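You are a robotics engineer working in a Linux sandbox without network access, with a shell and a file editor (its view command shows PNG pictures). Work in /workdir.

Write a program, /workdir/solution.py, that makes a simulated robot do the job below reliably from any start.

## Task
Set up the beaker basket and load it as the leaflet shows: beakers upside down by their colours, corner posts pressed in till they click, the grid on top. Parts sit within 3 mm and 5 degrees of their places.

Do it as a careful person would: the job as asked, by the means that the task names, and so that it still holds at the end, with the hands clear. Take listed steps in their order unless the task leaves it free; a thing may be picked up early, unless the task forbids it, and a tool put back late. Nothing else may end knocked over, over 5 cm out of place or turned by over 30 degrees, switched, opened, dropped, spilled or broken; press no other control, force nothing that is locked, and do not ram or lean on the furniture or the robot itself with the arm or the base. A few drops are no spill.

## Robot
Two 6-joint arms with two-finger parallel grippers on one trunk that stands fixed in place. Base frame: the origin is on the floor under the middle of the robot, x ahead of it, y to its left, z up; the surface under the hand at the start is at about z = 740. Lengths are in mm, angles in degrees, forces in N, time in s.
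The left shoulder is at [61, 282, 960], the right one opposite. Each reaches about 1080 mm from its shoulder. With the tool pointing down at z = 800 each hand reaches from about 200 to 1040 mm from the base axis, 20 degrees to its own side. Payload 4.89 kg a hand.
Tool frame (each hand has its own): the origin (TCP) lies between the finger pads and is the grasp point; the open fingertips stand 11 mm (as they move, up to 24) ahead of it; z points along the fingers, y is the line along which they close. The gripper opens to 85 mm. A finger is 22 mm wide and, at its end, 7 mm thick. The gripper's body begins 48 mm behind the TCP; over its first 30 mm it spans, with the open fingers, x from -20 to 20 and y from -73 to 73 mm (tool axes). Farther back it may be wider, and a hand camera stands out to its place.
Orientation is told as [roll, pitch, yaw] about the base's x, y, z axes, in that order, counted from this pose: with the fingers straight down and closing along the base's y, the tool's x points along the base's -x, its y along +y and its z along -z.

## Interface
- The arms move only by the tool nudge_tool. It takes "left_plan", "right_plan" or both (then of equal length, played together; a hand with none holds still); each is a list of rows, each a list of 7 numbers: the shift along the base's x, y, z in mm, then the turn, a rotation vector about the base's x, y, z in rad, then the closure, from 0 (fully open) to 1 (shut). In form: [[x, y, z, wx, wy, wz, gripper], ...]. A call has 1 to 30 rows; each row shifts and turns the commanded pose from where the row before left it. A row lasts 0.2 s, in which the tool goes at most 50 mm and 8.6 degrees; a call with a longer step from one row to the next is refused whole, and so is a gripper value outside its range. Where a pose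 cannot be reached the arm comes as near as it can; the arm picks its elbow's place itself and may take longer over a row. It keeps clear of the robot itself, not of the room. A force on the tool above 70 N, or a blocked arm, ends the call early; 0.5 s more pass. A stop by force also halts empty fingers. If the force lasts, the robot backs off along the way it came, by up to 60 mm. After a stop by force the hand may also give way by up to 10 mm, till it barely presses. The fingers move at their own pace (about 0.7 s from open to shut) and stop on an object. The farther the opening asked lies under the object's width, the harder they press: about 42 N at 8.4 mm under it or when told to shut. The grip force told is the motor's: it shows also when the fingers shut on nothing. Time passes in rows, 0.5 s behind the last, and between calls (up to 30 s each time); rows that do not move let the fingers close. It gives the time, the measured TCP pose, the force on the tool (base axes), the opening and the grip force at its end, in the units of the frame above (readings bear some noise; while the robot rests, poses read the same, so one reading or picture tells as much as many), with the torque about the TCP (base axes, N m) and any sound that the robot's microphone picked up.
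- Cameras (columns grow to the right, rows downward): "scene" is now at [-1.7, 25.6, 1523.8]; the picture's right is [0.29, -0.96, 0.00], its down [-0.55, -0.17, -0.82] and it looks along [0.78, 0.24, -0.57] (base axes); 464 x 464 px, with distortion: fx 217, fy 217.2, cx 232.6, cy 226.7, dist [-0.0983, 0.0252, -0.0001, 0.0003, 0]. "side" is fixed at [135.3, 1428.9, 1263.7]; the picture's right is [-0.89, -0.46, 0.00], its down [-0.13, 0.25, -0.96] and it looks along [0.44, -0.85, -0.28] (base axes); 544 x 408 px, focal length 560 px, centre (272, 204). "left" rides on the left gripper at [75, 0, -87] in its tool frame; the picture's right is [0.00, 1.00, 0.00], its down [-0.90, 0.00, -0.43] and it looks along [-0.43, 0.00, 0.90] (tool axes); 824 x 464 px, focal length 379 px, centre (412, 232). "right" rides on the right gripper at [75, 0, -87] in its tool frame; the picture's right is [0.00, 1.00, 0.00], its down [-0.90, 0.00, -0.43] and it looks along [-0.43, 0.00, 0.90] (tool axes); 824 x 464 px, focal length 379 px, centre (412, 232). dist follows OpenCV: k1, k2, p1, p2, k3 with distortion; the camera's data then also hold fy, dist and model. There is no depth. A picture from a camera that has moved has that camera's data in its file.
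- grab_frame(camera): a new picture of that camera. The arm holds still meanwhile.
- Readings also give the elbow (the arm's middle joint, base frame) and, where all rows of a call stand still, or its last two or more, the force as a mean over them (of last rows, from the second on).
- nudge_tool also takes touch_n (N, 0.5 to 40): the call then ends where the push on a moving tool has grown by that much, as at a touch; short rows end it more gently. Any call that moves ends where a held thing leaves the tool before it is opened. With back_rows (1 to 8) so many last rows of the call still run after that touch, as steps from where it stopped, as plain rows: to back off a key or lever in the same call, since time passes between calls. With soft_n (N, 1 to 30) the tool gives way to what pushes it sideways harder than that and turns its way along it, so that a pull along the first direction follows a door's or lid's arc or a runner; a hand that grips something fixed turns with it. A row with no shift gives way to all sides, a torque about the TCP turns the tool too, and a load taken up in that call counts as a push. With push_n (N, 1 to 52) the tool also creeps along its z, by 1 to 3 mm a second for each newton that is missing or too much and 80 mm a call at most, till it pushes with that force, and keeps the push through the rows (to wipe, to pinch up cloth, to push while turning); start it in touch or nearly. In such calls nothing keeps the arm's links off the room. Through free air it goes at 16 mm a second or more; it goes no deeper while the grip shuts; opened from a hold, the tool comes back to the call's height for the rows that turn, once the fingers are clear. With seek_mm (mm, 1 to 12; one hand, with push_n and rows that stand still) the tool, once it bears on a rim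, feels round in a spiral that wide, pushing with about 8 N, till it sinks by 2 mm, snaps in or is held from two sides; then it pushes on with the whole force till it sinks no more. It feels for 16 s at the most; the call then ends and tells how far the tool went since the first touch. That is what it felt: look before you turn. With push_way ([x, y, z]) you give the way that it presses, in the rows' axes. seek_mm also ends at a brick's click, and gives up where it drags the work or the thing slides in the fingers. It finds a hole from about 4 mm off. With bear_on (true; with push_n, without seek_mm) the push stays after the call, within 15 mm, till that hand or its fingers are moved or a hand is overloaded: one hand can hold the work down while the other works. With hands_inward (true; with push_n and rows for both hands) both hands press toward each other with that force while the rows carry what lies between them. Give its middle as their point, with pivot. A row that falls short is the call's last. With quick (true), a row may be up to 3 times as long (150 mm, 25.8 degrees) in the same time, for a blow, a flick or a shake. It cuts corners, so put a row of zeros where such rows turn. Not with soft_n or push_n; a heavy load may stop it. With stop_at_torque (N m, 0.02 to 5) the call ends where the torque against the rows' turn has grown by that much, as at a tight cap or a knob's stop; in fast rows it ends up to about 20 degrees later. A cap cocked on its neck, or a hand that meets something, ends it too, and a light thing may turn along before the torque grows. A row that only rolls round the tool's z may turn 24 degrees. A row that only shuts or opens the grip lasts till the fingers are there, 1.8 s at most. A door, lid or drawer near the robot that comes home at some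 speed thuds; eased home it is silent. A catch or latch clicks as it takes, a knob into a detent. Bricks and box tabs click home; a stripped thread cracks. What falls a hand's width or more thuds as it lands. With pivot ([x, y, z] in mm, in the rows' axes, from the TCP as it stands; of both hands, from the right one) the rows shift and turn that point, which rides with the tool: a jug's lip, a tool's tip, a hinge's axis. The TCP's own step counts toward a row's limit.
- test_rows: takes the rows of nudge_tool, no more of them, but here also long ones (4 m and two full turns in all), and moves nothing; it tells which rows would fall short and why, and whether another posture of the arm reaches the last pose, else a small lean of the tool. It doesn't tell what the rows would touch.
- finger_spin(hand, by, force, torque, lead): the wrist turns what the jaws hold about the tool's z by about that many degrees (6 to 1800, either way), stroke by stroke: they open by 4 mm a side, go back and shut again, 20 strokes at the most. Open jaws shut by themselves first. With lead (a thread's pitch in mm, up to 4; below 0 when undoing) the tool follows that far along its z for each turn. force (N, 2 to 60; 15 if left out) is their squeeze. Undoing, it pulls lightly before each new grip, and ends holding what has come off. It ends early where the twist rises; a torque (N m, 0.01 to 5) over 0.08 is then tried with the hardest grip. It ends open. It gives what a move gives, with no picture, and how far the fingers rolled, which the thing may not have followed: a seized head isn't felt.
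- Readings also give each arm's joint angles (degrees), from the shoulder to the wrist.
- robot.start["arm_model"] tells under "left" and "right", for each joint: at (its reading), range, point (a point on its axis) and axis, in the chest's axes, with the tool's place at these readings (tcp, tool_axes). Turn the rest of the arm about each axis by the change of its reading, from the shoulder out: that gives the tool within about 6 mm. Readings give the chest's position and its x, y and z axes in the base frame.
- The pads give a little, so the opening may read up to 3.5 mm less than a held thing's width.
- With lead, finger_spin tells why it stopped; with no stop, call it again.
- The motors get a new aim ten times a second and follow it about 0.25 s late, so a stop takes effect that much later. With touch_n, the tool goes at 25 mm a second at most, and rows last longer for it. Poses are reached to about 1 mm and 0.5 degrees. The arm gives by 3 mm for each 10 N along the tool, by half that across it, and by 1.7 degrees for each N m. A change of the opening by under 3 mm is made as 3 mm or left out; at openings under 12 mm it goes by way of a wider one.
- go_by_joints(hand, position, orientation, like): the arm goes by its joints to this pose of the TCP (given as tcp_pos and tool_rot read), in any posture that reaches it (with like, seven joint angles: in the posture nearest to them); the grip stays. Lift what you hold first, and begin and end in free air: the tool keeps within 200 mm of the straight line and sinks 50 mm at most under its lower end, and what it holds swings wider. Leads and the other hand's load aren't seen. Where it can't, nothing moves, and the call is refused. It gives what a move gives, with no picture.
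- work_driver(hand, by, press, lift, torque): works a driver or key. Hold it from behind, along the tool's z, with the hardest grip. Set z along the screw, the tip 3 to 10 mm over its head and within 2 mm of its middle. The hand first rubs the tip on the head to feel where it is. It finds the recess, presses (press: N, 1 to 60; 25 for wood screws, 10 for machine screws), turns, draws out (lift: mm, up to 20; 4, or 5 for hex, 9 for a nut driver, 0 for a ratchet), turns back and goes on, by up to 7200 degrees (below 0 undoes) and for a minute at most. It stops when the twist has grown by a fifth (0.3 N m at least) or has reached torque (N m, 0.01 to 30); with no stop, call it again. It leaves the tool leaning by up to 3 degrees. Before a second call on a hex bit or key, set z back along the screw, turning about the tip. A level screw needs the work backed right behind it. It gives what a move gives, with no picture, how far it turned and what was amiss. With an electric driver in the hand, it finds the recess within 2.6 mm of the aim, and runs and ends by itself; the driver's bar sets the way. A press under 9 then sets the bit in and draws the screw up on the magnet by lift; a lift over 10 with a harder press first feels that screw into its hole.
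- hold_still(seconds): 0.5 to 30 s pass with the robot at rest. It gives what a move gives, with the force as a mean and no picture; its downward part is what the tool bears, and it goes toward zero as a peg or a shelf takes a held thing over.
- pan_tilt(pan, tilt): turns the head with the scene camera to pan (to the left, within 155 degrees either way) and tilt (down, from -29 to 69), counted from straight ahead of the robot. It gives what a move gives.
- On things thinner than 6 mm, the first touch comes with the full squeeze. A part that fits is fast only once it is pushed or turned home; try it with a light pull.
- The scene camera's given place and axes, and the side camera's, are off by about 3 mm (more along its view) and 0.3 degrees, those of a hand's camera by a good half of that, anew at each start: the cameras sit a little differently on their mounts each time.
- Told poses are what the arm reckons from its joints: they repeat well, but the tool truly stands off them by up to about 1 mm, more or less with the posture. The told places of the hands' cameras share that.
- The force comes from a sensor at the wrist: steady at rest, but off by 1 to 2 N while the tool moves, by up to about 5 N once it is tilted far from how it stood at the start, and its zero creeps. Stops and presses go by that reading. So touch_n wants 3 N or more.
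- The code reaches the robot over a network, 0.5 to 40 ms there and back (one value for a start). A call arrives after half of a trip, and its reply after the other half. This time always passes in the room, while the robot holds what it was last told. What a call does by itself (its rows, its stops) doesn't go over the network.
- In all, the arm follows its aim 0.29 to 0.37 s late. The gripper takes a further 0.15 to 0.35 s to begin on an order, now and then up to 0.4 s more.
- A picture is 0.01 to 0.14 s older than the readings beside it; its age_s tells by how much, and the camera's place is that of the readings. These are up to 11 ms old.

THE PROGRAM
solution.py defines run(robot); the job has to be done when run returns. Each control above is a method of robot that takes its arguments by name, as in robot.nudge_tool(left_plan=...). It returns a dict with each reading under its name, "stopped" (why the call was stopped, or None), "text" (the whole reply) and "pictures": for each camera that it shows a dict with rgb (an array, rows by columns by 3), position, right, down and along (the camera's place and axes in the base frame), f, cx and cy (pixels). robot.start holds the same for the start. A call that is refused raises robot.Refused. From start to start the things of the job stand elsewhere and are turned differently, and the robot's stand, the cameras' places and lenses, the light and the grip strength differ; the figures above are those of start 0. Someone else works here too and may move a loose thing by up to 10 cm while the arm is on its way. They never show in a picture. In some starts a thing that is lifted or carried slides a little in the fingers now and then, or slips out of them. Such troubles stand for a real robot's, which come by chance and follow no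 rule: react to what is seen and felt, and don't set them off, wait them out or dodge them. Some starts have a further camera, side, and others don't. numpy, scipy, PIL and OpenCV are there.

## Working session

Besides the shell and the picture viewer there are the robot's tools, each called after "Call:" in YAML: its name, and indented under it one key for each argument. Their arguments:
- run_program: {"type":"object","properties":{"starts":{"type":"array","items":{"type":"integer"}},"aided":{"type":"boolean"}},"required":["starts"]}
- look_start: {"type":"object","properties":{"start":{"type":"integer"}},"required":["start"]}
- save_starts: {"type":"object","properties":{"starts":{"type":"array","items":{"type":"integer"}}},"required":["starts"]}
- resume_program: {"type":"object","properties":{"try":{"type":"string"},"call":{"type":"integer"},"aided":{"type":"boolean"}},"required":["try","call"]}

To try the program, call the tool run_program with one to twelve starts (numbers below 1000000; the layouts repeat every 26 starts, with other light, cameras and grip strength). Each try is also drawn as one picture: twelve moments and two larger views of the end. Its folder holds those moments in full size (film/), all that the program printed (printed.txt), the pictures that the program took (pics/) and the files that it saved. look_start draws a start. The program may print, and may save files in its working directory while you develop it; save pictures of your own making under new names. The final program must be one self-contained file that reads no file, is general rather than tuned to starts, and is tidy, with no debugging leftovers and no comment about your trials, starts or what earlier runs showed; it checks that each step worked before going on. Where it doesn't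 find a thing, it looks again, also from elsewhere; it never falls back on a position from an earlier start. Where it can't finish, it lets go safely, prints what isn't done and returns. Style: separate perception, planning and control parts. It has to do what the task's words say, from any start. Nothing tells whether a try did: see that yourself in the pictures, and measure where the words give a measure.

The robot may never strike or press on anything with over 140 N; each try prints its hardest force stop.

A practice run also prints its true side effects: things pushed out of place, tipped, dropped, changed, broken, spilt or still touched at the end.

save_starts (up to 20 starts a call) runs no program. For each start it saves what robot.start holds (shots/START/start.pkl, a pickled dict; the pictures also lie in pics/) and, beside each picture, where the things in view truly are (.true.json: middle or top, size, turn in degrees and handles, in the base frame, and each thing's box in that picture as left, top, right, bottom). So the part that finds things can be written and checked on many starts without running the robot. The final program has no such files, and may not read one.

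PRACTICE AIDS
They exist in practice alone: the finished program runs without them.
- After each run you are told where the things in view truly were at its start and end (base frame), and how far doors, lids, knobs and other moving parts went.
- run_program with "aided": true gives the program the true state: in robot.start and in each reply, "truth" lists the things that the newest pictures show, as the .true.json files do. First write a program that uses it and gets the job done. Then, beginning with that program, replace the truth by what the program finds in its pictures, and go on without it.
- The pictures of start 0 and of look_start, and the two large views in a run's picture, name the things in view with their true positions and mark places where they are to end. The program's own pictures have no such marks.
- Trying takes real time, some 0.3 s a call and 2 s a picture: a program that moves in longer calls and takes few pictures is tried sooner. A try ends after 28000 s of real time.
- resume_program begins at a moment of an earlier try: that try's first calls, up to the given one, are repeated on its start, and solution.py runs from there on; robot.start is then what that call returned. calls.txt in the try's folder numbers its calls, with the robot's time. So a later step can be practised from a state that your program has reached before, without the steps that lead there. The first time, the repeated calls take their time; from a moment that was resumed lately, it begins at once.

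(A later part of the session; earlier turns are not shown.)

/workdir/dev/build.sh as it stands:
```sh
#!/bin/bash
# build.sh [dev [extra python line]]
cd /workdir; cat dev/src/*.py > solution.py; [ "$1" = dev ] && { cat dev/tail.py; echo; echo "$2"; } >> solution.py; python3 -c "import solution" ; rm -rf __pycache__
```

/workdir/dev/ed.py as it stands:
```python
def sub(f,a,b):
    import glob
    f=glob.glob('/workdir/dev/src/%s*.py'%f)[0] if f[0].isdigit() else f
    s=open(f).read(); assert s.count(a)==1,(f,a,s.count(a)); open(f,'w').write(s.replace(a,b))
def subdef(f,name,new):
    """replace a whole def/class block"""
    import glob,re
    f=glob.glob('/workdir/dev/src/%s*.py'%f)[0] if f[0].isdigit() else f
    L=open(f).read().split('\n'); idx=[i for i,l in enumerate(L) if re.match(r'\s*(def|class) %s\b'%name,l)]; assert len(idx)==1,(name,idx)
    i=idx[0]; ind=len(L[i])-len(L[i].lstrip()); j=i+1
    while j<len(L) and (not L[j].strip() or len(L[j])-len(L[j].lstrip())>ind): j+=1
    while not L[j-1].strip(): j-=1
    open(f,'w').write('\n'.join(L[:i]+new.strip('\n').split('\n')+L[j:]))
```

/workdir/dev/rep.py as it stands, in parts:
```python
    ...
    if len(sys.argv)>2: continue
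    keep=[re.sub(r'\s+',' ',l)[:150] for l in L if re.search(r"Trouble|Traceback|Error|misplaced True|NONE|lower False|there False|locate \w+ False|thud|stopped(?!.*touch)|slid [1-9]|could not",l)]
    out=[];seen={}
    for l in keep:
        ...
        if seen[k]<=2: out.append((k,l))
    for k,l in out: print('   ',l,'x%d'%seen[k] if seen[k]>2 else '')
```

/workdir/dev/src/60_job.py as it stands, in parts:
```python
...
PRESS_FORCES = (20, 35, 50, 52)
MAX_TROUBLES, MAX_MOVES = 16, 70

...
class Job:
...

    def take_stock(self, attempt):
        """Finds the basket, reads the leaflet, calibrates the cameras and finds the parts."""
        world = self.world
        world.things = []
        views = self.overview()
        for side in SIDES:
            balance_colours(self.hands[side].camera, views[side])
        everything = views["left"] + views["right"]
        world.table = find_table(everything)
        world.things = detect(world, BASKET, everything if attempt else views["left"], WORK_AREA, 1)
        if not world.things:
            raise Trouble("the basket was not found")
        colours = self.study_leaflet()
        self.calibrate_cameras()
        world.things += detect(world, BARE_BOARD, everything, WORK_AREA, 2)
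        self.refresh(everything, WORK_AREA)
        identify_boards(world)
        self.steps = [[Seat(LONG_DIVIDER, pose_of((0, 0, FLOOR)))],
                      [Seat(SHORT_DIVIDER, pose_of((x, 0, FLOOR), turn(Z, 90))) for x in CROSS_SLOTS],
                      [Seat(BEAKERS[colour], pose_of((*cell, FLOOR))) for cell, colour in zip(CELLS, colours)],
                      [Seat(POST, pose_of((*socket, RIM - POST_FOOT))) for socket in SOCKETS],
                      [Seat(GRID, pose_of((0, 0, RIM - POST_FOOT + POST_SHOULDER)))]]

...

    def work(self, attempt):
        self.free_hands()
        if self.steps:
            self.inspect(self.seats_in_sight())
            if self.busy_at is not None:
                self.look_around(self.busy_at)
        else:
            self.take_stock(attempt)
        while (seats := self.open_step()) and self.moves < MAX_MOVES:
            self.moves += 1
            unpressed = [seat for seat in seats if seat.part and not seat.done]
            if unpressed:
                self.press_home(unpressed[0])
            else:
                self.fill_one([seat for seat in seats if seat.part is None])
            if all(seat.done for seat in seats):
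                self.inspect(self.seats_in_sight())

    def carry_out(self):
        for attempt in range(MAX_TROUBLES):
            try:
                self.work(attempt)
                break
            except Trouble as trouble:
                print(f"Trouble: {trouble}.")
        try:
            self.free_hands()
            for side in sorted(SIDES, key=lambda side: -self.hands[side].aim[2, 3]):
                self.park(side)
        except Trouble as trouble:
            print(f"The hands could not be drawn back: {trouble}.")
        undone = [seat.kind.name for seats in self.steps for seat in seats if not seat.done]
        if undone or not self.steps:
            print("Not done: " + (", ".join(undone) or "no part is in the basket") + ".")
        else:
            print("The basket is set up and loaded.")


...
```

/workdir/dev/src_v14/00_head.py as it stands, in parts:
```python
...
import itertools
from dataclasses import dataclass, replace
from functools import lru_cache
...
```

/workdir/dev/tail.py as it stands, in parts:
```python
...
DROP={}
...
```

Call:
run_program:
  starts: [60]
  aided: true

```text
start 60: the program ran to its end; ended at 432 s after 189 calls; force stops 0; side effects: none; picture: runs/015_start60/film.png
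truly, at the start (base frame, mm): beaker basket middle [838.0, 207.0, 772.0], turned -90.0 degrees; long divider middle [744.0, 520.0, 776.0], turned -95.0 degrees; short divider middle [684.0, 525.0, 776.0], turned -95.0 degrees; short divider middle [685.0, -95.0, 776.0], turned -90.0 degrees; juice beaker middle [942.0, -116.0, 790.0], turned 95.0 degrees; juice beaker middle [808.0, -9.0, 790.0], turned 6.0 degrees; juice beaker middle [853.0, -232.0, 790.0], turned -164.0 degrees; juice beaker middle [1002.0, -215.0, 787.0], turned -153.0 degrees; juice beaker middle [845.0, -95.0, 790.0], turned -90.0 degrees; juice beaker middle [955.0, 13.0, 790.0], turned 15.0 degrees; hold-down grid middle [885.0, 508.0, 770.0], turned -95.0 degrees; corner post middle [738.0, -5.0, 757.0], turned 26.0 degrees; corner post middle [726.0, -47.0, 757.0], turned 16.0 degrees; corner post middle [715.0, -100.0, 757.0], turned 21.0 degrees; corner post middle [706.0, -270.0, 749.0], turned 92.0 degrees; beaker basket beaker board middle [820.0, -95.0, 752.0], turned -90.0 degrees
truly, at the end (base frame, mm): beaker basket middle [838.0, 207.0, 772.0], turned -90.0 degrees; long divider middle [838.0, 207.0, 776.0], turned -90.0 degrees; short divider middle [838.0, 245.0, 776.0], turned -179.0 degrees; short divider middle [838.0, 169.0, 776.0], turned 0.0 degrees; juice beaker middle [942.0, -116.0, 790.0], turned 95.0 degrees; juice beaker middle [876.0, 208.0, 790.0], turned -24.0 degrees; juice beaker middle [853.0, -232.0, 790.0], turned -164.0 degrees; juice beaker middle [1002.0, -215.0, 787.0], turned -153.0 degrees; juice beaker middle [845.0, -95.0, 790.0], turned -90.0 degrees; juice beaker middle [955.0, 13.0, 790.0], turned 15.0 degrees; hold-down grid middle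 [885.0, 508.0, 770.0], turned -95.0 degrees; corner post middle [738.0, -5.0, 757.0], turned 26.0 degrees; corner post middle [726.0, -47.0, 757.0], turned 16.0 degrees; corner post middle [715.0, -100.0, 757.0], turned 21.0 degrees; corner post middle [706.0, -270.0, 749.0], turned 92.0 degrees
                                                                                                                                                                                                                                                                                                                                                                                                                                                                                                                                                                                                                                                                                                                                                                                                                                                                                                                                                                                                                                                                                                                                                                                                                                                                                                                                                                                                                                                                                                                                                                                                                                                                                                                                                                                                                                                                                                                                                                                                                                                                                                                                                                                      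                                                                                                                                                                                                                                                                                                                                                                                                       cpu 78
```

```bash
cd /workdir; cut -c1-190 runs/015_start60/printed.txt | head -50
```

```text
41 take_stock ba1.27 le0.81 gr1.66 be1.62 lo1.15 ho1.15 re1.04 re1.03 re1.00 re1.00 bl1.04 bl1.03 sh1.04 sh0.95 co1.11 co1.09 co1.03 co0.93
46 locate left True long divider q1.30 (true-est -0.5 0.5 -0.0 y-0.3 t-0.0)
49 is_still_there True d1.4 long divider q1.37 (true-est -0.6 -0.9 -0.0 y-0.2 t-0.0)
   # 53 ['stopped in row 5 (left hand): the held thing left the tool; the commanded pose is now the measured one']
Trouble: the part slipped out of the fingers.
60 track_basket 3 basket q1.20 (true-est 0.3 -0.5 0.0 y-0.4 t-0.0)
68 look_around [744.2 519.7 910.7] lacking []
      odd long divider [717.0, 524.0, 766.0] yaw -95 tilt 90 seen 1 off
      odd juice beaker [1002.0, -215.0, 787.0] yaw -153 tilt 11 seen 1 off
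68 transfer RELAY [716.9 524.2 766.6] to [794.6 204.3 861.1]
72 locate left True long divider q1.26 (true-est -0.1 0.3 -0.7 y-0.4 t-0.6)
72 transfer RELAY [717.1 523.7 766.7] to [794.6 204.3 861.1]
75 is_still_there True d0.3 long divider q1.20 (true-est -0.3 0.1 -0.8 y-0.4 t-0.6)
77 reach_for edge [-0.3 -0.1 -6.1] w56.1 F[-0.4, -0.1, 1.1]
83 examine_held moved 5.9 0.9 long divider q1.18 (true-est -0.3 0.0 -0.8 y-0.1 t-0.3)
93 examine_held moved 1.0 0.6 long divider q1.35 (true-est -0.5 0.1 -0.2 y-0.1 t0.7)
103 track_basket 2 basket q1.13 (true-est 0.2 -0.2 0.0 y-0.4 t-0.0)
103 measure_hold 2 long divider slid 1.6 0.7 q0.99 (true-est -0.5 0.1 -0.1 y-0.3 t0.5)
105 lower True left [ 0.9 -0.1 -0.1] lean 1 (true-est 0.3 -0.0 0.1 y-0.3 t-0.1)
109 track_basket 2 basket q0.98 (true-est -0.1 -0.2 0.0 y-0.4 t-0.0)
109 misplaced False d1.5 a0.0 long divider q1.33 (true-est 0.2 1.2 -0.4 y-0.5 t-0.0) free q1.32
116 track_basket 3 basket q1.09 (true-est -0.0 -0.5 0.0 y-0.5 t-0.0)
120 locate left True short divider q1.14 (true-est 0.1 0.0 -0.0 y-0.1 t-0.0)
123 is_still_there True d0.7 short divider q1.11 (true-est 0.2 0.7 -0.0 y-0.1 t-0.0)
131 track_basket 2 basket q0.92 (true-est -0.0 -0.2 0.0 y-0.5 t-0.0)
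131 measure_hold 2 short divider slid 0.0 0.0 q0.92 (true-est 0.3 0.1 -0.1 y-0.4 t-0.1)
133 lower True left [ 0.2 -0.4 -0. ] lean 0 (true-est -0.5 0.2 0.0 y-0.4 t-0.0)
137 track_basket 2 basket q1.06 (true-est 0.1 -0.2 0.0 y-0.5 t-0.0)
137 misplaced False d0.3 a0.1 short divider q0.63 (true-est -0.3 0.0 -0.3 y-0.4 t-0.0) free q0.65
142 locate left True short divider q1.12 (true-est -0.5 0.2 -0.0 y-0.2 t-0.0)
145 is_still_there True d0.8 short divider q1.30 (true-est -0.7 -0.6 -0.0 y-0.2 t-0.0)
153 track_basket 2 basket q0.83 (true-est -0.2 -0.1 0.0 y-0.4 t-0.0)
153 measure_hold 2 short divider slid 0.0 0.0 q0.83 (true-est -0.5 -0.0 -0.9 y0.4 t-0.1)
155 lower True left [ 0.2 -0.1  0.8] lean 0 (true-est -0.2 0.0 -0.7 y0.5 t-0.2)
159 track_basket 2 basket q0.99 (true-est -0.4 -0.3 0.0 y-0.4 t-0.0)
159 misplaced False d0.4 a0.3 short divider q0.64 (true-est -0.1 -0.1 -0.3 y0.3 t-0.0) free q0.66
166 track_basket 3 basket q1.06 (true-est -0.1 -0.4 0.0 y-0.5 t-0.0)
170 locate left True blue beaker q1.03 (true-est 0.1 0.3 -0.5 y0.0 t-0.0)
173 is_still_there True d0.6 blue beaker q1.05 (true-est -0.5 0.4 -0.5 y0.0 t-0.0)
181 track_basket 2 basket q0.99 (true-est -0.0 0.1 0.0 y-0.4 t-0.0)
181 measure_hold 2 blue beaker slid 0.0 0.0 q0.99 (true-est 0.1 -0.2 -0.4 y0.0 t-0.0)
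183 lower True left [0.1 0.2 0.4] lean 0 (true-est -0.2 0.6 -0.9 y0.0 t-0.1)
187 track_basket 2 basket q1.04 (true-est -0.1 -0.1 0.0 y-0.4 t-0.0)
187 misplaced False d0.4 a0.0 blue beaker q0.78 (true-est -0.4 0.3 -0.6 y0.0 t-0.0) free q0.82
Not done: red beaker, red beaker, blue beaker, red beaker, red beaker, corner post, corner post, corner post, corner post, hold-down grid.
                                                                                                                                                                                              
```

```bash
cd /workdir; export OMP_NUM_THREADS=1; cat > /tmp/e.py <<'E'
exec(open('/workdir/dev/ed.py').read())
sub('60','''        for attempt in range(MAX_TROUBLES):
            try:
                self.work(attempt)
                break
            except Trouble as trouble:
                print(f"Trouble: {trouble}.")
''','''        troubles = Counter()         # by the number of seats that were done when they came
        while max(troubles.values(), default=0) < MAX_TROUBLES:
            try:
                self.work(first=not troubles)
                break
            except Trouble as trouble:
                print(f"Trouble: {trouble}.")
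                troubles[sum(seat.done for seats in self.steps for seat in seats)] += 1
''')
sub('60','def work(self, attempt):','def work(self, first):')
sub('60','self.take_stock(attempt)','self.take_stock(first)')
sub('60','def take_stock(self, attempt):','def take_stock(self, first):')
sub('60','everything if attempt else views["left"]','views["left"] if first else everything')
sub('60','MAX_TROUBLES, MAX_MOVES = 16, 70','MAX_TROUBLES, MAX_MOVES = 8, 90')
sub('00','from dataclasses','from collections import Counter\nfrom dataclasses')
sub('/workdir/dev/rep.py','|could not"','|could not|DROP|odd|edge|examine_held"')
sub('/workdir/dev/rep.py','|slid [1-9]','')
sub('/workdir/dev/rep.py',"    out=[];seen={}","    keep=[l for l in keep if 'part slipped' not in l]; out=[];seen={}")
sub('/workdir/dev/rep.py',"k=re.sub(r'[-\\d. ]+',' ',l); seen[k]=seen.get(k,0)+1\n        if seen[k]<=2:","k=l[:45] if 'odd' in l or 'DROP' in l else re.sub(r'[-\\d. ]+',' ',l); seen[k]=seen.get(k,0)+1\n        if seen[k]<=1:")
sub('/workdir/dev/rep.py',"if seen[k]>2","if seen[k]>1")
sub('/workdir/dev/rep.py',"|thud","")
E
python3 /tmp/e.py; dev/build.sh dev "MAX_TROUBLES=4; DROP={'divider':0.6,'beaker':0.4,'post':0.5,'grid':0.9,'max':2,'far':420}"
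```

```text
(no output)
```

Call:
run_program:
  starts: [78,79,80,81,82,83,84,85,86,87]
  aided: true

```text
start 78: the program ran to its end; ended at 1127 s after 480 calls; force stops 0; side effects: none; picture: runs/016_start78/film.png
truly, at the start (base frame, mm): beaker basket middle [795.0, 260.0, 772.0], turned -90.0 degrees; long divider middle [690.0, 557.0, 776.0], turned -91.0 degrees; short divider middle [630.0, 559.0, 776.0], turned -91.0 degrees; short divider middle [626.0, -65.0, 776.0], turned -83.0 degrees; juice beaker middle [883.0, -57.0, 790.0], turned -69.0 degrees; juice beaker middle [774.0, 45.0, 790.0], turned -83.0 degrees; juice beaker middle [794.0, -184.0, 790.0], turned 31.0 degrees; juice beaker middle [909.0, -145.0, 790.0], turned -103.0 degrees; juice beaker middle [785.0, -47.0, 790.0], turned -83.0 degrees; juice beaker middle [889.0, 65.0, 790.0], turned -6.0 degrees; hold-down grid middle [831.0, 554.0, 770.0], turned -91.0 degrees; corner post middle [634.0, 71.0, 757.0], turned 19.0 degrees; corner post middle [728.0, -15.0, 757.0], turned -51.0 degrees; corner post middle [655.0, -39.0, 757.0], turned -2.0 degrees; corner post middle [667.0, -177.0, 757.0], turned 12.0 degrees; beaker basket grid board middle [765.0, 555.0, 752.0], turned -91.0 degrees
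truly, at the end (base frame, mm): beaker basket middle [796.0, 260.0, 772.0], turned -90.0 degrees; long divider middle [796.0, 259.0, 776.0], turned 90.0 degrees; short divider middle [796.0, 298.0, 776.0], turned 180.0 degrees; short divider middle [796.0, 222.0, 776.0], turned 0.0 degrees; juice beaker middle [758.0, 184.0, 790.0], turned -40.0 degrees; juice beaker middle [758.0, 260.0, 790.0], turned -67.0 degrees; juice beaker middle [758.0, 336.0, 790.0], turned 108.0 degrees; juice beaker middle [835.0, 335.0, 790.0], turned -75.0 degrees; juice beaker middle [834.0, 260.0, 790.0], turned -46.0 degrees; juice beaker middle [834.0, 182.0, 790.0], turned -39.0 degrees; hold-down grid middle [831.0, 554.0, 770.0], turned -91.0 degrees; corner post middle [712.0, 138.0, 813.0], turned 167.0 degrees; corner post middle [711.0, 383.0, 822.0], turned -156.0 degrees; corner post middle [655.0, -39.0, 757.0], turned -2.0 degrees; corner post middle [647.0, 137.0, 749.0], turned 65.0 degrees; beaker basket grid board middle [765.0, 555.0, 752.0], turned -91.0 degrees
                                                                                                                                                                                                                                                                                                                                                                                                                                                                                                                                                                                                                                                                                                                                                                                                                                                                                                                                                                                                                                                                                                                                                                                                                                                                                                                                                                    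                                                                                                                                                                                                                                                                                                                                                                                                                                                                                                                                                                                                                                                                                                                                                                                                                                                                                                                                                                                                                                                                                                                                                                                                                        cpu 224

start 79: the program ran to its end; ended at 1149 s after 458 calls; force stops 0; side effects: none; picture: runs/016_start79/film.png
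truly, at the start (base frame, mm): beaker basket middle [809.0, 300.0, 772.0], turned 13.0 degrees; long divider middle [750.0, 599.0, 776.0], turned -90.0 degrees; short divider middle [690.0, 599.0, 776.0], turned -90.0 degrees; short divider middle [685.0, 5.0, 776.0], turned -90.0 degrees; juice beaker middle [937.0, 5.0, 790.0], turned -90.0 degrees; juice beaker middle [845.0, 97.0, 790.0], turned -90.0 degrees; juice beaker middle [801.0, -93.0, 790.0], turned -103.0 degrees; juice beaker middle [931.0, -101.0, 790.0], turned -81.0 degrees; juice beaker middle [845.0, 5.0, 790.0], turned -90.0 degrees; juice beaker middle [937.0, 97.0, 790.0], turned -90.0 degrees; hold-down grid middle [891.0, 599.0, 770.0], turned -90.0 degrees; corner post middle [726.0, 121.0, 757.0], turned -55.0 degrees; corner post middle [726.0, 60.0, 757.0], turned -56.0 degrees; corner post middle [753.0, -2.0, 757.0], turned 60.0 degrees; corner post middle [631.0, -98.0, 750.0], turned 54.0 degrees; beaker basket beaker board middle [820.0, 5.0, 752.0], turned -90.0 degrees
truly, at the end (base frame, mm): beaker basket middle [809.0, 300.0, 772.0], turned 13.0 degrees; long divider middle [809.0, 300.0, 776.0], turned -167.0 degrees; short divider middle [772.0, 292.0, 776.0], turned 103.0 degrees; short divider middle [845.0, 309.0, 776.0], turned -77.0 degrees; juice beaker middle [891.0, 280.0, 790.0], turned -105.0 degrees; juice beaker middle [931.0, 189.0, 767.0], turned -44.0 degrees; juice beaker middle [726.0, 320.0, 790.0], turned 25.0 degrees; juice beaker middle [744.0, 245.0, 790.0], turned -38.0 degrees; juice beaker middle [801.0, 337.0, 790.0], turned -75.0 degrees; juice beaker middle [876.0, 354.0, 790.0], turned -97.0 degrees; hold-down grid middle [891.0, 599.0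, 770.0], turned -90.0 degrees; corner post middle [699.0, 170.0, 749.0], turned 77.0 degrees; corner post middle [716.0, 74.0, 757.0], turned 135.0 degrees; corner post middle [762.0, 7.0, 757.0], turned 48.0 degrees; corner post middle [631.0, -98.0, 750.0], turned 54.0 degrees
                                                                                                                                                                                                                                                                                                                                                                                                                                                                                                                                                                                                                                                                                                                                                                                                                                                                                                                                                                                                                                                                                                                                                                                                                                                                                                                                                                                                                                                                                                                                                                                                                                                                                                                                                                                                                                                                                                                                                                                                                                                                                                                                                                                                       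                                                                                                                                                                                                                                                                                                                                                                                     cpu 280

start 80: the program ran to its end; ended at 293 s after 134 calls; force stops 0; side effects: none; picture: runs/016_start80/film.png
truly, at the start (base frame, mm): beaker basket middle [835.0, 208.0, 772.0], turned -88.0 degrees; long divider middle [697.0, 524.0, 776.0], turned -93.0 degrees; short divider middle [637.0, 528.0, 776.0], turned -93.0 degrees; short divider middle [631.0, -91.0, 776.0], turned -92.0 degrees; juice beaker middle [883.0, -101.0, 790.0], turned -92.0 degrees; juice beaker middle [759.0, 2.0, 790.0], turned 178.0 degrees; juice beaker middle [787.0, -189.0, 790.0], turned -92.0 degrees; juice beaker middle [960.0, -186.0, 786.0], turned -69.0 degrees; juice beaker middle [791.0, -97.0, 790.0], turned -92.0 degrees; juice beaker middle [904.0, -11.0, 790.0], turned -137.0 degrees; hold-down grid middle [882.0, 594.0, 770.0], turned 8.0 degrees; corner post middle [706.0, 38.0, 757.0], turned 91.0 degrees; corner post middle [710.0, -81.0, 757.0], turned 87.0 degrees; corner post middle [735.0, -150.0, 757.0], turned -61.0 degrees; corner post middle [680.0, -255.0, 750.0], turned 139.0 degrees; beaker basket beaker board middle [766.0, -96.0, 752.0], turned -92.0 degrees
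truly, at the end (base frame, mm): beaker basket middle [835.0, 208.0, 772.0], turned -88.0 degrees; long divider middle [671.0, 501.0, 760.0], turned -94.0 degrees; short divider middle [637.0, 528.0, 776.0], turned -93.0 degrees; short divider middle [631.0, -91.0, 776.0], turned -92.0 degrees; juice beaker middle [883.0, -101.0, 790.0], turned -92.0 degrees; juice beaker middle [759.0, 2.0, 790.0], turned 178.0 degrees; juice beaker middle [787.0, -189.0, 790.0], turned -92.0 degrees; juice beaker middle [960.0, -186.0, 786.0], turned -69.0 degrees; juice beaker middle [791.0, -97.0, 790.0], turned -92.0 degrees; juice beaker middle [904.0, -11.0, 790.0], turned -137.0 degrees; hold-down grid middle [882.0, 594.0, 770.0], turned 8.0 degrees; corner post middle [706.0, 38.0, 757.0], turned 91.0 degrees; corner post middle [710.0, -81.0, 757.0], turned 87.0 degrees; corner post middle [735.0, -150.0, 757.0], turned -61.0 degrees; corner post middle [680.0, -255.0, 750.0], turned 139.0 degrees; beaker basket grid board middle [772.0, 520.0, 752.0], turned -93.0 degrees
                                                                                                                                                                                                                                                                                                                                                                                                                                                                                                                                                                                                                                                                                                                                                                                                                                                                                                                                                                                                                                                                                                                                                                                                                                                                                                                                                                 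                                                                                                                                                                                                                                                                                                                                                                                                                                                                                                                                                                                                                                                                                                                                                                                                                                                                                                                                                                                                                                                                                                                                                                                                                            cpu 75

start 81: the program ran to its end; ended at 257 s after 118 calls; force stops 0; side effects: none; picture: runs/016_start81/film.png
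truly, at the start (base frame, mm): beaker basket middle [835.0, 208.0, 772.0], turned -90.0 degrees; long divider middle [695.0, 515.0, 776.0], turned -90.0 degrees; short divider middle [635.0, 515.0, 776.0], turned -90.0 degrees; short divider middle [625.0, -106.0, 776.0], turned -92.0 degrees; juice beaker middle [891.0, -143.0, 790.0], turned -165.0 degrees; juice beaker middle [812.0, -23.0, 790.0], turned 178.0 degrees; juice beaker middle [753.0, -210.0, 790.0], turned -180.0 degrees; juice beaker middle [1090.0, -103.0, 782.0], turned -14.0 degrees; juice beaker middle [785.0, -113.0, 790.0], turned -92.0 degrees; juice beaker middle [900.0, -29.0, 790.0], turned 33.0 degrees; hold-down grid middle [836.0, 515.0, 770.0], turned -90.0 degrees; corner post middle [686.0, 89.0, 749.0], turned -81.0 degrees; corner post middle [721.0, -74.0, 757.0], turned -5.0 degrees; corner post middle [732.0, -126.0, 757.0], turned -29.0 degrees; corner post middle [687.0, -214.0, 783.0], turned -92.0 degrees; beaker basket beaker board middle [760.0, -112.0, 752.0], turned -92.0 degrees
truly, at the end (base frame, mm): beaker basket middle [835.0, 208.0, 772.0], turned -90.0 degrees; long divider middle [789.0, 354.0, 770.0], turned 174.0 degrees; short divider middle [635.0, 515.0, 776.0], turned -90.0 degrees; short divider middle [625.0, -106.0, 776.0], turned -92.0 degrees; juice beaker middle [891.0, -143.0, 790.0], turned -165.0 degrees; juice beaker middle [812.0, -23.0, 790.0], turned 178.0 degrees; juice beaker middle [753.0, -210.0, 790.0], turned -180.0 degrees; juice beaker middle [1090.0, -103.0, 782.0], turned -14.0 degrees; juice beaker middle [785.0, -113.0, 790.0], turned -92.0 degrees; juice beaker middle [900.0, -29.0, 790.0], turned 33.0 degrees; hold-down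 grid middle [836.0, 515.0, 770.0], turned -90.0 degrees; corner post middle [686.0, 89.0, 749.0], turned -81.0 degrees; corner post middle [721.0, -74.0, 757.0], turned -5.0 degrees; corner post middle [732.0, -126.0, 757.0], turned -29.0 degrees; corner post middle [687.0, -214.0, 783.0], turned -92.0 degrees; beaker basket grid board middle [770.0, 515.0, 752.0], turned -90.0 degrees
                                                                                                                                                                                                                                                                                                                                                                                                                                                                                                                                                                                                                                                                                                                                                                                                                                                                                                                                                                                                                                                                                                                                                                                                                                                                                                                                                                                                                                                                                                                                                                                                                                                                                                                                                                                                                                                                                                                                                                                                                                                                                          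                                                                                                                                                                                                                                                                                                                                                                                                                                                                                                   cpu 67

start 82: the program ran to its end; ended at 471 s after 215 calls; force stops 0; side effects: none; picture: runs/016_start82/film.png
truly, at the start (base frame, mm): beaker basket middle [812.0, 151.0, 772.0], turned -90.0 degrees; long divider middle [688.0, 455.0, 776.0], turned -91.0 degrees; short divider middle [628.0, 456.0, 776.0], turned -91.0 degrees; short divider middle [630.0, -165.0, 776.0], turned -86.0 degrees; juice beaker middle [881.0, -146.0, 790.0], turned -86.0 degrees; juice beaker middle [771.0, -36.0, 790.0], turned -93.0 degrees; juice beaker middle [810.0, -270.0, 790.0], turned 180.0 degrees; juice beaker middle [926.0, -231.0, 790.0], turned 50.0 degrees; juice beaker middle [789.0, -153.0, 790.0], turned -86.0 degrees; juice beaker middle [874.0, -54.0, 790.0], turned -86.0 degrees; hold-down grid middle [829.0, 454.0, 770.0], turned -91.0 degrees; corner post middle [698.0, -81.0, 757.0], turned -123.0 degrees; corner post middle [688.0, -144.0, 757.0], turned 100.0 degrees; corner post middle [728.0, -174.0, 757.0], turned 28.0 degrees; corner post middle [738.0, -278.0, 757.0], turned 18.0 degrees; beaker basket beaker board middle [764.0, -155.0, 752.0], turned -86.0 degrees
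truly, at the end (base frame, mm): beaker basket middle [812.0, 151.0, 772.0], turned -90.0 degrees; long divider middle [813.0, 151.0, 776.0], turned 90.0 degrees; short divider middle [813.0, 113.0, 776.0], turned 180.0 degrees; short divider middle [735.0, -48.0, 774.0], turned -62.0 degrees; juice beaker middle [881.0, -146.0, 790.0], turned -86.0 degrees; juice beaker middle [771.0, -35.0, 790.0], turned -96.0 degrees; juice beaker middle [810.0, -270.0, 790.0], turned 180.0 degrees; juice beaker middle [926.0, -231.0, 790.0], turned 50.0 degrees; juice beaker middle [789.0, -153.0, 790.0], turned -86.0 degrees; juice beaker middle [874.0, -54.0, 790.0], turned -86.0 degrees; hold-down grid middle [829.0, 454.0, 770.0], turned -91.0 degrees; corner post middle [696.0, -83.0, 757.0], turned -63.0 degrees; corner post middle [688.0, -144.0, 757.0], turned 56.0 degrees; corner post middle [731.0, -175.0, 757.0], turned -18.0 degrees; corner post middle [740.0, -280.0, 757.0], turned -43.0 degrees; beaker basket grid board middle [763.0, 455.0, 752.0], turned -91.0 degrees
                                                                                                                                                                                                                                                                                                                                                                                                                                                                                                                                                                                                                                                                                                                                                                                                                                                                                                                                                                                                                                                                                                                                                                                                                                                                                                                                                            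                                                                                                                                                                                                                                                                                                                                                                                                                                                                                                                                                                                                                                                                                                                                                                                                                                                                                                                                                                                                                                                                                                                                                                                                                                 cpu 98

start 83: the program ran to its end; ended at 1886 s after 701 calls; force stops 0; side effects: none; picture: runs/016_start83/film.png
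truly, at the start (base frame, mm): beaker basket middle [762.0, 198.0, 772.0], turned -6.0 degrees; long divider middle [691.0, 541.0, 776.0], turned -85.0 degrees; short divider middle [632.0, 536.0, 776.0], turned -85.0 degrees; short divider middle [633.0, -94.0, 776.0], turned -95.0 degrees; juice beaker middle [884.0, -115.0, 790.0], turned -95.0 degrees; juice beaker middle [803.0, 10.0, 790.0], turned -161.0 degrees; juice beaker middle [769.0, -229.0, 790.0], turned 61.0 degrees; juice beaker middle [906.0, -209.0, 790.0], turned -37.0 degrees; juice beaker middle [792.0, -107.0, 790.0], turned -95.0 degrees; juice beaker middle [891.0, -23.0, 790.0], turned -95.0 degrees; hold-down grid middle [832.0, 553.0, 770.0], turned -85.0 degrees; corner post middle [671.0, -7.0, 757.0], turned -7.0 degrees; corner post middle [670.0, -78.0, 757.0], turned 68.0 degrees; corner post middle [658.0, -142.0, 757.0], turned 5.0 degrees; corner post middle [656.0, -211.0, 757.0], turned -76.0 degrees; beaker basket beaker board middle [767.0, -105.0, 752.0], turned -95.0 degrees
truly, at the end (base frame, mm): beaker basket middle [761.0, 199.0, 772.0], turned -6.0 degrees; long divider middle [761.0, 198.0, 776.0], turned -6.0 degrees; short divider middle [723.0, 202.0, 776.0], turned 84.0 degrees; short divider middle [799.0, 195.0, 776.0], turned -96.0 degrees; juice beaker middle [841.0, 228.0, 790.0], turned -178.0 degrees; juice beaker middle [766.0, 236.0, 790.0], turned -104.0 degrees; juice beaker middle [690.0, 245.0, 790.0], turned 95.0 degrees; juice beaker middle [682.0, 168.0, 790.0], turned -6.0 degrees; juice beaker middle [758.0, 162.0, 790.0], turned -68.0 degrees; juice beaker middle [833.0, 153.0, 790.0], turned 24.0 degrees; hold-down grid middle [761.0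, 199.0, 852.0], turned 174.0 degrees; corner post middle [630.0, 127.0, 822.0], turned -31.0 degrees; corner post middle [893.0, 270.0, 822.0], turned 108.0 degrees; corner post middle [875.0, 101.0, 822.0], turned -166.0 degrees; corner post middle [648.0, 296.0, 822.0], turned -122.0 degrees; beaker basket grid board middle [766.0, 548.0, 752.0], turned -85.0 degrees
                                                                                                                                                                                                                                                                                                                                                                                                                                                                                                                                                                                                                                                                                                                                                                                                                                                                                                                                                                                                                                                                                                                                                                                                                                                                                                                                                                                                                                                                                                                                                                                                                                                                                                                                                                                                                                                                                                                                                                                                                                                                                                           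                                                                                                                                                                                                                                                                                                                                                                                                                                                                                 cpu 544

start 84: the program ran to its end; ended at 1786 s after 715 calls; force stops 0; side effects: none; picture: runs/016_start84/film.png
truly, at the start (base frame, mm): beaker basket middle [816.0, 161.0, 772.0], turned -85.0 degrees; long divider middle [701.0, 472.0, 776.0], turned -91.0 degrees; short divider middle [641.0, 473.0, 776.0], turned -91.0 degrees; short divider middle [635.0, -145.0, 776.0], turned -90.0 degrees; juice beaker middle [917.0, -152.0, 790.0], turned 166.0 degrees; juice beaker middle [795.0, -53.0, 790.0], turned -90.0 degrees; juice beaker middle [778.0, -274.0, 790.0], turned 94.0 degrees; juice beaker middle [919.0, -249.0, 790.0], turned 170.0 degrees; juice beaker middle [795.0, -145.0, 790.0], turned -90.0 degrees; juice beaker middle [887.0, -53.0, 790.0], turned -90.0 degrees; hold-down grid middle [842.0, 469.0, 770.0], turned -91.0 degrees; corner post middle [628.0, -17.0, 757.0], turned -159.0 degrees; corner post middle [722.0, -95.0, 757.0], turned -1.0 degrees; corner post middle [680.0, -120.0, 757.0], turned 14.0 degrees; corner post middle [640.0, -252.0, 757.0], turned 74.0 degrees; beaker basket beaker board middle [770.0, -145.0, 752.0], turned -90.0 degrees
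truly, at the end (base frame, mm): beaker basket middle [816.0, 161.0, 772.0], turned -85.0 degrees; long divider middle [816.0, 160.0, 776.0], turned 96.0 degrees; short divider middle [811.0, 198.0, 776.0], turned -175.0 degrees; short divider middle [820.0, 122.0, 776.0], turned 6.0 degrees; juice beaker middle [862.0, 88.0, 790.0], turned -151.0 degrees; juice beaker middle [779.0, 157.0, 790.0], turned -62.0 degrees; juice beaker middle [770.0, 232.0, 790.0], turned 147.0 degrees; juice beaker middle [846.0, 240.0, 790.0], turned -153.0 degrees; juice beaker middle [853.0, 164.0, 790.0], turned -90.0 degrees; juice beaker middle [785.0, 81.0, 790.0], turned -63.0 degrees; hold-down grid middle [816.0, 160.0, 852.0], turned 95.0 degrees; corner post middle [889.0, 291.0, 822.0], turned 134.0 degrees; corner post middle [720.0, 275.0, 822.0], turned 35.0 degrees; corner post middle [912.0, 46.0, 822.0], turned -121.0 degrees; corner post middle [743.0, 30.0, 822.0], turned -140.0 degrees; beaker basket grid board middle [776.0, 470.0, 752.0], turned -91.0 degrees
                                                                                                                                                                                                                                                                                                                                                                                                                                                                                                                                                                                                                                                                                                                                                                                                                                                                                                                                                                                                                                                                                                                                                                                                                                                                                                                                                                    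                                                                                                                                                                                                                                                                                                                                                                                                                                                                                                                                                                                                                                                                                                                                                                                                                                                                                                                                                                                                                                                                                                                                                                                                                        cpu 507

start 85: the program ran to its end; ended at 1707 s after 671 calls; force stops 0; side effects: none; picture: runs/016_start85/film.png
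truly, at the start (base frame, mm): beaker basket middle [801.0, 103.0, 772.0], turned -89.0 degrees; long divider middle [698.0, 408.0, 776.0], turned -91.0 degrees; short divider middle [638.0, 408.0, 776.0], turned -91.0 degrees; short divider middle [635.0, -195.0, 776.0], turned -90.0 degrees; juice beaker middle [887.0, -195.0, 790.0], turned -90.0 degrees; juice beaker middle [795.0, -103.0, 790.0], turned -90.0 degrees; juice beaker middle [784.0, -348.0, 788.0], turned 55.0 degrees; juice beaker middle [984.0, -280.0, 782.0], turned 112.0 degrees; juice beaker middle [795.0, -195.0, 790.0], turned -90.0 degrees; juice beaker middle [887.0, -103.0, 790.0], turned -90.0 degrees; hold-down grid middle [839.0, 406.0, 770.0], turned -91.0 degrees; corner post middle [678.0, -62.0, 757.0], turned -17.0 degrees; corner post middle [692.0, -132.0, 757.0], turned -105.0 degrees; corner post middle [732.0, -223.0, 757.0], turned -33.0 degrees; corner post middle [646.0, -356.0, 750.0], turned 47.0 degrees; beaker basket beaker board middle [770.0, -195.0, 752.0], turned -90.0 degrees
truly, at the end (base frame, mm): beaker basket middle [801.0, 102.0, 772.0], turned -89.0 degrees; long divider middle [801.0, 102.0, 776.0], turned 91.0 degrees; short divider middle [801.0, 140.0, 776.0], turned -179.0 degrees; short divider middle [801.0, 64.0, 776.0], turned 1.0 degrees; juice beaker middle [764.0, 26.0, 790.0], turned -45.0 degrees; juice beaker middle [838.0, 102.0, 790.0], turned -105.0 degrees; juice beaker middle [837.0, 179.0, 790.0], turned 129.0 degrees; juice beaker middle [761.0, 178.0, 790.0], turned 156.0 degrees; juice beaker middle [762.0, 102.0, 790.0], turned -54.0 degrees; juice beaker middle [840.0, 28.0, 790.0], turned -51.0 degrees; hold-down grid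 middle [839.0, 406.0, 770.0], turned -91.0 degrees; corner post middle [883.0, 227.0, 822.0], turned 169.0 degrees; corner post middle [758.0, -39.0, 749.0], turned 94.0 degrees; corner post middle [888.0, -19.0, 822.0], turned -171.0 degrees; corner post middle [713.0, 224.0, 822.0], turned 168.0 degrees; beaker basket grid board middle [773.0, 407.0, 752.0], turned -91.0 degrees
                                                                                                                                                                                                                                                                                                                                                                                                                                                                                                                                                                                                                                                                                                                                                                                                                                                                                                                                                                                                                                                                                                                                                                                                                                                                                                                                                                                                                                                                                                                                                                                                                                                                                                                                                                                                                                                                                                                                                                                                                                                                                               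                                                                                                                                                                                                                                                                                                                                                                                                                                                                                             cpu 501

start 86: the program ran to its end; ended at 900 s after 384 calls; force stops 0; side effects: none; picture: runs/016_start86/film.png
truly, at the start (base frame, mm): beaker basket middle [838.0, 207.0, 772.0], turned -90.0 degrees; long divider middle [744.0, 520.0, 776.0], turned -95.0 degrees; short divider middle [684.0, 525.0, 776.0], turned -95.0 degrees; short divider middle [685.0, -95.0, 776.0], turned -90.0 degrees; juice beaker middle [942.0, -116.0, 790.0], turned 95.0 degrees; juice beaker middle [808.0, -9.0, 790.0], turned 6.0 degrees; juice beaker middle [853.0, -232.0, 790.0], turned -164.0 degrees; juice beaker middle [1002.0, -215.0, 787.0], turned -153.0 degrees; juice beaker middle [845.0, -95.0, 790.0], turned -90.0 degrees; juice beaker middle [955.0, 13.0, 790.0], turned 15.0 degrees; hold-down grid middle [885.0, 508.0, 770.0], turned -95.0 degrees; corner post middle [738.0, -5.0, 757.0], turned 26.0 degrees; corner post middle [726.0, -47.0, 757.0], turned 16.0 degrees; corner post middle [715.0, -100.0, 757.0], turned 21.0 degrees; corner post middle [706.0, -270.0, 749.0], turned 92.0 degrees; beaker basket beaker board middle [820.0, -95.0, 752.0], turned -90.0 degrees
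truly, at the end (base frame, mm): beaker basket middle [838.0, 207.0, 772.0], turned -90.0 degrees; long divider middle [839.0, 208.0, 776.0], turned 90.0 degrees; short divider middle [838.0, 246.0, 776.0], turned -180.0 degrees; short divider middle [838.0, 170.0, 776.0], turned 0.0 degrees; juice beaker middle [801.0, 131.0, 790.0], turned 133.0 degrees; juice beaker middle [876.0, 208.0, 790.0], turned -16.0 degrees; juice beaker middle [800.0, 284.0, 790.0], turned 19.0 degrees; juice beaker middle [1070.0, -110.0, 766.0], turned -10.0 degrees; juice beaker middle [801.0, 208.0, 790.0], turned -109.0 degrees; juice beaker middle [877.0, 132.0, 790.0], turned -11.0 degrees; hold-down grid middle [885.0, 508.0, 770.0], turned -95.0 degrees; corner post middle [738.0, -5.0, 757.0], turned 26.0 degrees; corner post middle [726.0, -47.0, 757.0], turned 16.0 degrees; corner post middle [715.0, -100.0, 757.0], turned 21.0 degrees; corner post middle [706.0, -270.0, 749.0], turned 92.0 degrees
                                                                                                                                                                                                                                                                                                                                                                                                                                                                                                                                                                                                                                                                                                                                                                                                                                                                                                                                                                                                                                                                                                                                                                                                                                                                                                                                                                                                                                                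                                                                                                                                                                                                                                                                                                                                                                                                                                                                                                                                                                                                                                                                                                                                                                                                                                                                                                                                                                                                                                                                                                                                            cpu 214

start 87: the program ran to its end; ended at 425 s after 190 calls; force stops 0; side effects: none; picture: runs/016_start87/film.png
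truly, at the start (base frame, mm): beaker basket middle [771.0, 172.0, 772.0], turned -87.0 degrees; long divider middle [695.0, 478.0, 776.0], turned -85.0 degrees; short divider middle [635.0, 473.0, 776.0], turned -85.0 degrees; short divider middle [636.0, -161.0, 776.0], turned -85.0 degrees; juice beaker middle [887.0, -141.0, 790.0], turned -85.0 degrees; juice beaker middle [778.0, -35.0, 790.0], turned -26.0 degrees; juice beaker middle [775.0, -271.0, 790.0], turned 58.0 degrees; juice beaker middle [894.0, -233.0, 790.0], turned -85.0 degrees; juice beaker middle [795.0, -148.0, 790.0], turned -85.0 degrees; juice beaker middle [872.0, -21.0, 790.0], turned 113.0 degrees; hold-down grid middle [835.0, 491.0, 770.0], turned -85.0 degrees; corner post middle [681.0, 11.0, 749.0], turned -46.0 degrees; corner post middle [667.0, -110.0, 757.0], turned -19.0 degrees; corner post middle [723.0, -148.0, 757.0], turned 63.0 degrees; corner post middle [622.0, -266.0, 757.0], turned 97.0 degrees; beaker basket beaker board middle [770.0, -150.0, 752.0], turned -85.0 degrees
truly, at the end (base frame, mm): beaker basket middle [771.0, 172.0, 772.0], turned -87.0 degrees; long divider middle [771.0, 172.0, 776.0], turned 93.0 degrees; short divider middle [771.0, 320.0, 762.0], turned -171.0 degrees; short divider middle [773.0, 134.0, 776.0], turned 3.0 degrees; juice beaker middle [887.0, -141.0, 790.0], turned -85.0 degrees; juice beaker middle [778.0, -35.0, 790.0], turned -26.0 degrees; juice beaker middle [775.0, -271.0, 790.0], turned 58.0 degrees; juice beaker middle [894.0, -233.0, 790.0], turned -85.0 degrees; juice beaker middle [795.0, -148.0, 790.0], turned -85.0 degrees; juice beaker middle [872.0, -21.0, 790.0], turned 113.0 degrees; hold-down grid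 middle [835.0, 491.0, 770.0], turned -85.0 degrees; corner post middle [681.0, 11.0, 749.0], turned -46.0 degrees; corner post middle [667.0, -110.0, 757.0], turned -19.0 degrees; corner post middle [723.0, -148.0, 757.0], turned 63.0 degrees; corner post middle [622.0, -266.0, 757.0], turned 97.0 degrees; beaker basket grid board middle [770.0, 485.0, 752.0], turned -85.0 degrees
                                                                                                                                                                                                                                                                                                                                                                                                                                                                                                                                                                                                                                                                                                                                                                                                                                                                                                                                                                                                                                                                                                                                                                                                                                                                                                                                                                                                                                                                                                                                                                                                                                                                                                                                                                                                                                                                                                                                                                                                                                                                                               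                                                                                                                                                                                                                                                                                                                                                                                                                                                                                              cpu 90
```

```bash
cd /workdir; python3 dev/rep.py 016
```

```text
== /016_start78 long 1.0 short 0.0 juice 2.0 corne 170.0 hold- 307.4 | ['Not done: corner post, corner post, corner post, hold-down grid.']
     # DROP 55 long divider [735.9, 481.3, 912.2] 
     odd long divider [754.0, 502.0, 769.0] yaw -121 tilt 78 seen 0 off 
    79 reach_for edge [ 1.4 -0.7 -5.4] w56.0 F[-1.1, -0.6, 0.6] 
    85 examine_held moved 18.3 0.2 long divider q1.14 (true-est -5.4 10.5 -11.3 y-0.3 t0.3) x2
    111 misplaced True d3.5 a0.1 long divider q1.25 (true-est 0.1 3.8 -0.5 y0.0 t-0.0) free q1.24 
     # DROP 187 blue beaker [776.8, 154.1, 932.9] 
     # DROP 235 blue beaker [785.0, -46.9, 930.8] 
     # DROP 412 corner post [698.0, 128.2, 909.2] 
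     odd corner post [712.0, 138.0, 813.0] yaw 167 tilt 90 seen 68 off x2
     # DROP 440 corner post [664.9, -162.6, 898.6] 
    Trouble: the left hand fell short of its aim. x2
== /016_start79 long 0.0 short 1.1 juice 75.4 corne 328.0 hold- 320.8 | ['Not done: blue beaker, corner post, corner post, corner post, corner post, hold-down grid.']
     # 54 ['stopped in row 5 (left hand): the held thing left the tool; the commanded pose is now the measured one'] 
     # DROP 110 short divider [800.6, 464.2, 913.5] 
     odd short divider [763.0, 520.0, 766.0] yaw -158 tilt 89 seen 1 off x2
     # DROP 138 short divider [770.9, 99.7, 910.8] 
     odd short divider [683.0, 47.0, 764.0] yaw -38 tilt 59 seen 1 off 
    168 examine_held moved 0.8 2.3 short divider q1.07 (true-est 0.4 0.3 -0.9 y-0.3 t-1.3) x3
    205 reach_for edge [ 2.2 2.2 -5.2] w55.9 F[0.2, -1.0, 0.5] 
     # DROP 247 blue beaker [829.2, 259.9, 934.1] 
     odd juice beaker [931.0, 189.0, 767.0] yaw -43 tilt 97 seen 1 off x5
     # DROP 274 red beaker [870.3, 125.8, 934.2] 
     odd juice beaker [842.0, 86.0, 774.0] yaw 164 tilt 95 seen 0 off 
    398 transfer NONE x8
    Trouble: no beaker was found that can be taken. x4
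== /016_start80 long 333.8 short 343.8 juice 298.2 corne 368.4 hold- 397.5 | ['Not done: long divider, short divider, short divider, red beaker, red beaker, blue beaker, blue beaker, red beaker, red beaker, corner post, corner post, corner post, corner post, hold-down grid.']
     # DROP 54 long divider [697.2, 524.4, 910.5] 
     odd long divider [670.0, 526.0, 766.0] yaw -93 tilt 90 seen 0 off 
    78 reach_for edge [ 0. 0.3 -5.6] w55.9 F[0.3, 0.2, 0.3] x2
     # DROP 82 long divider [732.0, 521.0, 853.2] 
     odd long divider [682.0, 498.0, 764.0] yaw -96 tilt 114 seen 1 off 
    Trouble: the long divider is not between the fingers. 
     odd long divider [674.0, 500.0, 761.0] yaw -92 tilt 111 seen 0 off 
     # 132 ['stopped in row 3 (left hand): the held thing left the tool; the commanded pose is now the measured one'] 
== /016_start81 long 153.2 short 346.8 juice 313.0 corne 344.5 hold- 317.9 | ['Not done: long divider, short divider, short divider, red beaker, red beaker, blue beaker, blue beaker, red beaker, red beaker, corner post, corner post, corner post, corner post, hold-down grid.']
     # DROP 55 long divider [800.1, 351.1, 915.0] 
     odd long divider [789.0, 357.0, 770.0] yaw 175 tilt 35 seen 1 off 
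    80 reach_for edge [1.5 0.7 3.3] w44.0 F[-0.4, 0.7, 1.9] 
    Trouble: the long divider is not between the fingers. 
     odd long divider [789.0, 354.0, 770.0] yaw 174 tilt 31 seen 0 off x2
    95 transfer NONE x4
    Trouble: no divider was found that can be taken. x2
== /016_start82 long 1.0 short 76.0 juice 273.7 corne 414.8 hold- 314.5 | ['Not done: short divider, red beaker, red beaker, blue beaker, blue beaker, red beaker, red beaker, corner post, corner post, corner post, corner post, hold-down grid.']
     # DROP 84 short divider [762.1, -28.8, 910.2] 
     odd short divider [735.0, -48.0, 774.0] yaw -62 tilt 25 seen 1 off x5
     # DROP 113 short divider [627.7, 477.9, 910.8] 
    149 transfer NONE x8
    Trouble: no divider was found that can be taken. x4
== /016_start83 long 1.0 short 1.0 juice 1.3 corne 1.0 hold- 0.5 | ['The basket is set up and loaded.']
     # DROP 55 long divider [748.1, 389.8, 911.9] 
     odd long divider [692.0, 417.0, 760.0] yaw -113 tilt 86 seen 0 off 
    79 reach_for edge [ 1.1 -0.4 -3.8] w56.4 F[-1.0, -1.4, 5.0] x2
     # DROP 82 long divider [664.3, 347.0, 870.2] 
     odd long divider [693.0, 420.0, 760.0] yaw -116 tilt 83 seen 1 off 
    113 examine_held moved 4.2 0.8 long divider q1.23 (true-est -0.6 -0.5 -0.9 y0.2 t0.4) 
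     # DROP 266 red beaker [728.2, 136.5, 933.5] 
     odd juice beaker [804.0, 17.0, 773.0] yaw 165 tilt 94 seen 1 off x2
     # DROP 295 red beaker [680.2, 165.9, 932.8] 
     odd juice beaker [670.0, 69.0, 770.0] yaw 5 tilt 88 seen 1 off 
     # DROP 418 corner post [744.3, 43.1, 827.6] 
     # DROP 453 corner post [647.8, -298.4, 770.6] 
== /016_start84 long 1.0 short 1.9 juice 2.1 corne 1.4 hold- 1.1 | ['The basket is set up and loaded.']
     # DROP 54 long divider [700.3, 472.3, 910.4] 
     # DROP 82 long divider [759.1, 383.7, 914.8] 
     odd long divider [725.0, 426.0, 765.0] yaw -134 tilt 91 seen 2 off 
    106 reach_for edge [-0.7 0.4 -5.4] w56.1 F[0.0, -0.8, 0.7] 
    113 examine_held moved 4.6 3.6 long divider q1.25 (true-est -0.3 -1.4 -0.5 y-0.1 t-1.7) 
     # DROP 287 red beaker [913.7, -248.9, 934.2] 
     # DROP 367 corner post [712.2, -226.9, 840.3] 
     # DROP 398 corner post [731.2, 0.2, 886.8] 
     # DROP 643 hold-down grid [846.0, 422.6, 908.0] 
     # DROP 671 hold-down grid [818.8, 170.8, 918.1] 
== /016_start85 long 0.0 short 0.7 juice 1.4 corne 84.8 hold- 317.3 | ['Not done: corner post, hold-down grid.']
     # DROP 55 long divider [748.3, 331.7, 915.9] 
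     odd long divider [754.0, 344.0, 768.0] yaw -124 tilt 80 seen 1 off 
     odd juice beaker [784.0, -348.0, 788.0] yaw 55 tilt 15 seen 1 off x2
    79 reach_for edge [ 0.5 -1.2 -4.9] w56.0 F[1.1, 0.3, 1.5] 
     # DROP 83 long divider [760.8, 178.2, 896.6] 
     odd long divider [722.0, 297.0, 765.0] yaw 176 tilt 93 seen 1 off 
    112 examine_held moved 1.1 0.5 long divider q1.27 (true-est -0.2 -0.3 0.3 y0.3 t-0.6) 
     # DROP 309 red beaker [837.2, -244.3, 939.4] 
     # DROP 344 red beaker [867.7, -113.7, 940.4] 
     # 371 ['stopped in row 4 (right hand): the held thing left the tool; the commanded pose is now the measured one'] 
     # DROP 429 corner post [799.9, -61.8, 853.7] 
     # DROP 460 corner post [808.2, -141.0, 876.1] 
    596 transfer NONE x8
    Trouble: no post was found that can be taken. x4
== /016_start86 long 1.4 short 1.0 juice 75.0 corne 388.2 hold- 315.6 | ['Not done: red beaker, corner post, corner post, corner post, corner post, hold-down grid.']
     # DROP 105 short divider [686.2, 547.6, 911.4] 
     odd juice beaker [1002.0, -215.0, 787.0] yaw -153 tilt 11 seen 0 off x2
     # 181 ['stopped in row 5 (right hand): the held thing left the tool; the commanded pose is now the measured one'] 
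     odd juice beaker [829.0, -292.0, 766.0] yaw 164 tilt 95 seen 1 off x2
     # DROP 276 red beaker [982.2, -102.8, 937.3] 
     odd juice beaker [1070.0, -110.0, 766.0] yaw -10 tilt 95 seen 0 off x4
    314 transfer NONE x8
    Trouble: no beaker was found that can be taken. x4
== /016_start87 long 0.0 short 76.1 juice 285.1 corne 341.8 hold- 335.7 | ['Not done: short divider, red beaker, red beaker, blue beaker, blue beaker, red beaker, red beaker, corner post, corner post, corner post, corner post, hold-down grid.']
     # 81 ['stopped in row 4 (left hand): the held thing left the tool; the commanded pose is now the measured one'] 
     # DROP 134 short divider [783.3, 249.9, 912.8] 
     odd short divider [771.0, 320.0, 762.0] yaw -171 tilt 44 seen 1 off x3
    149 transfer NONE x6
    Trouble: no divider was found that can be taken. x3
```

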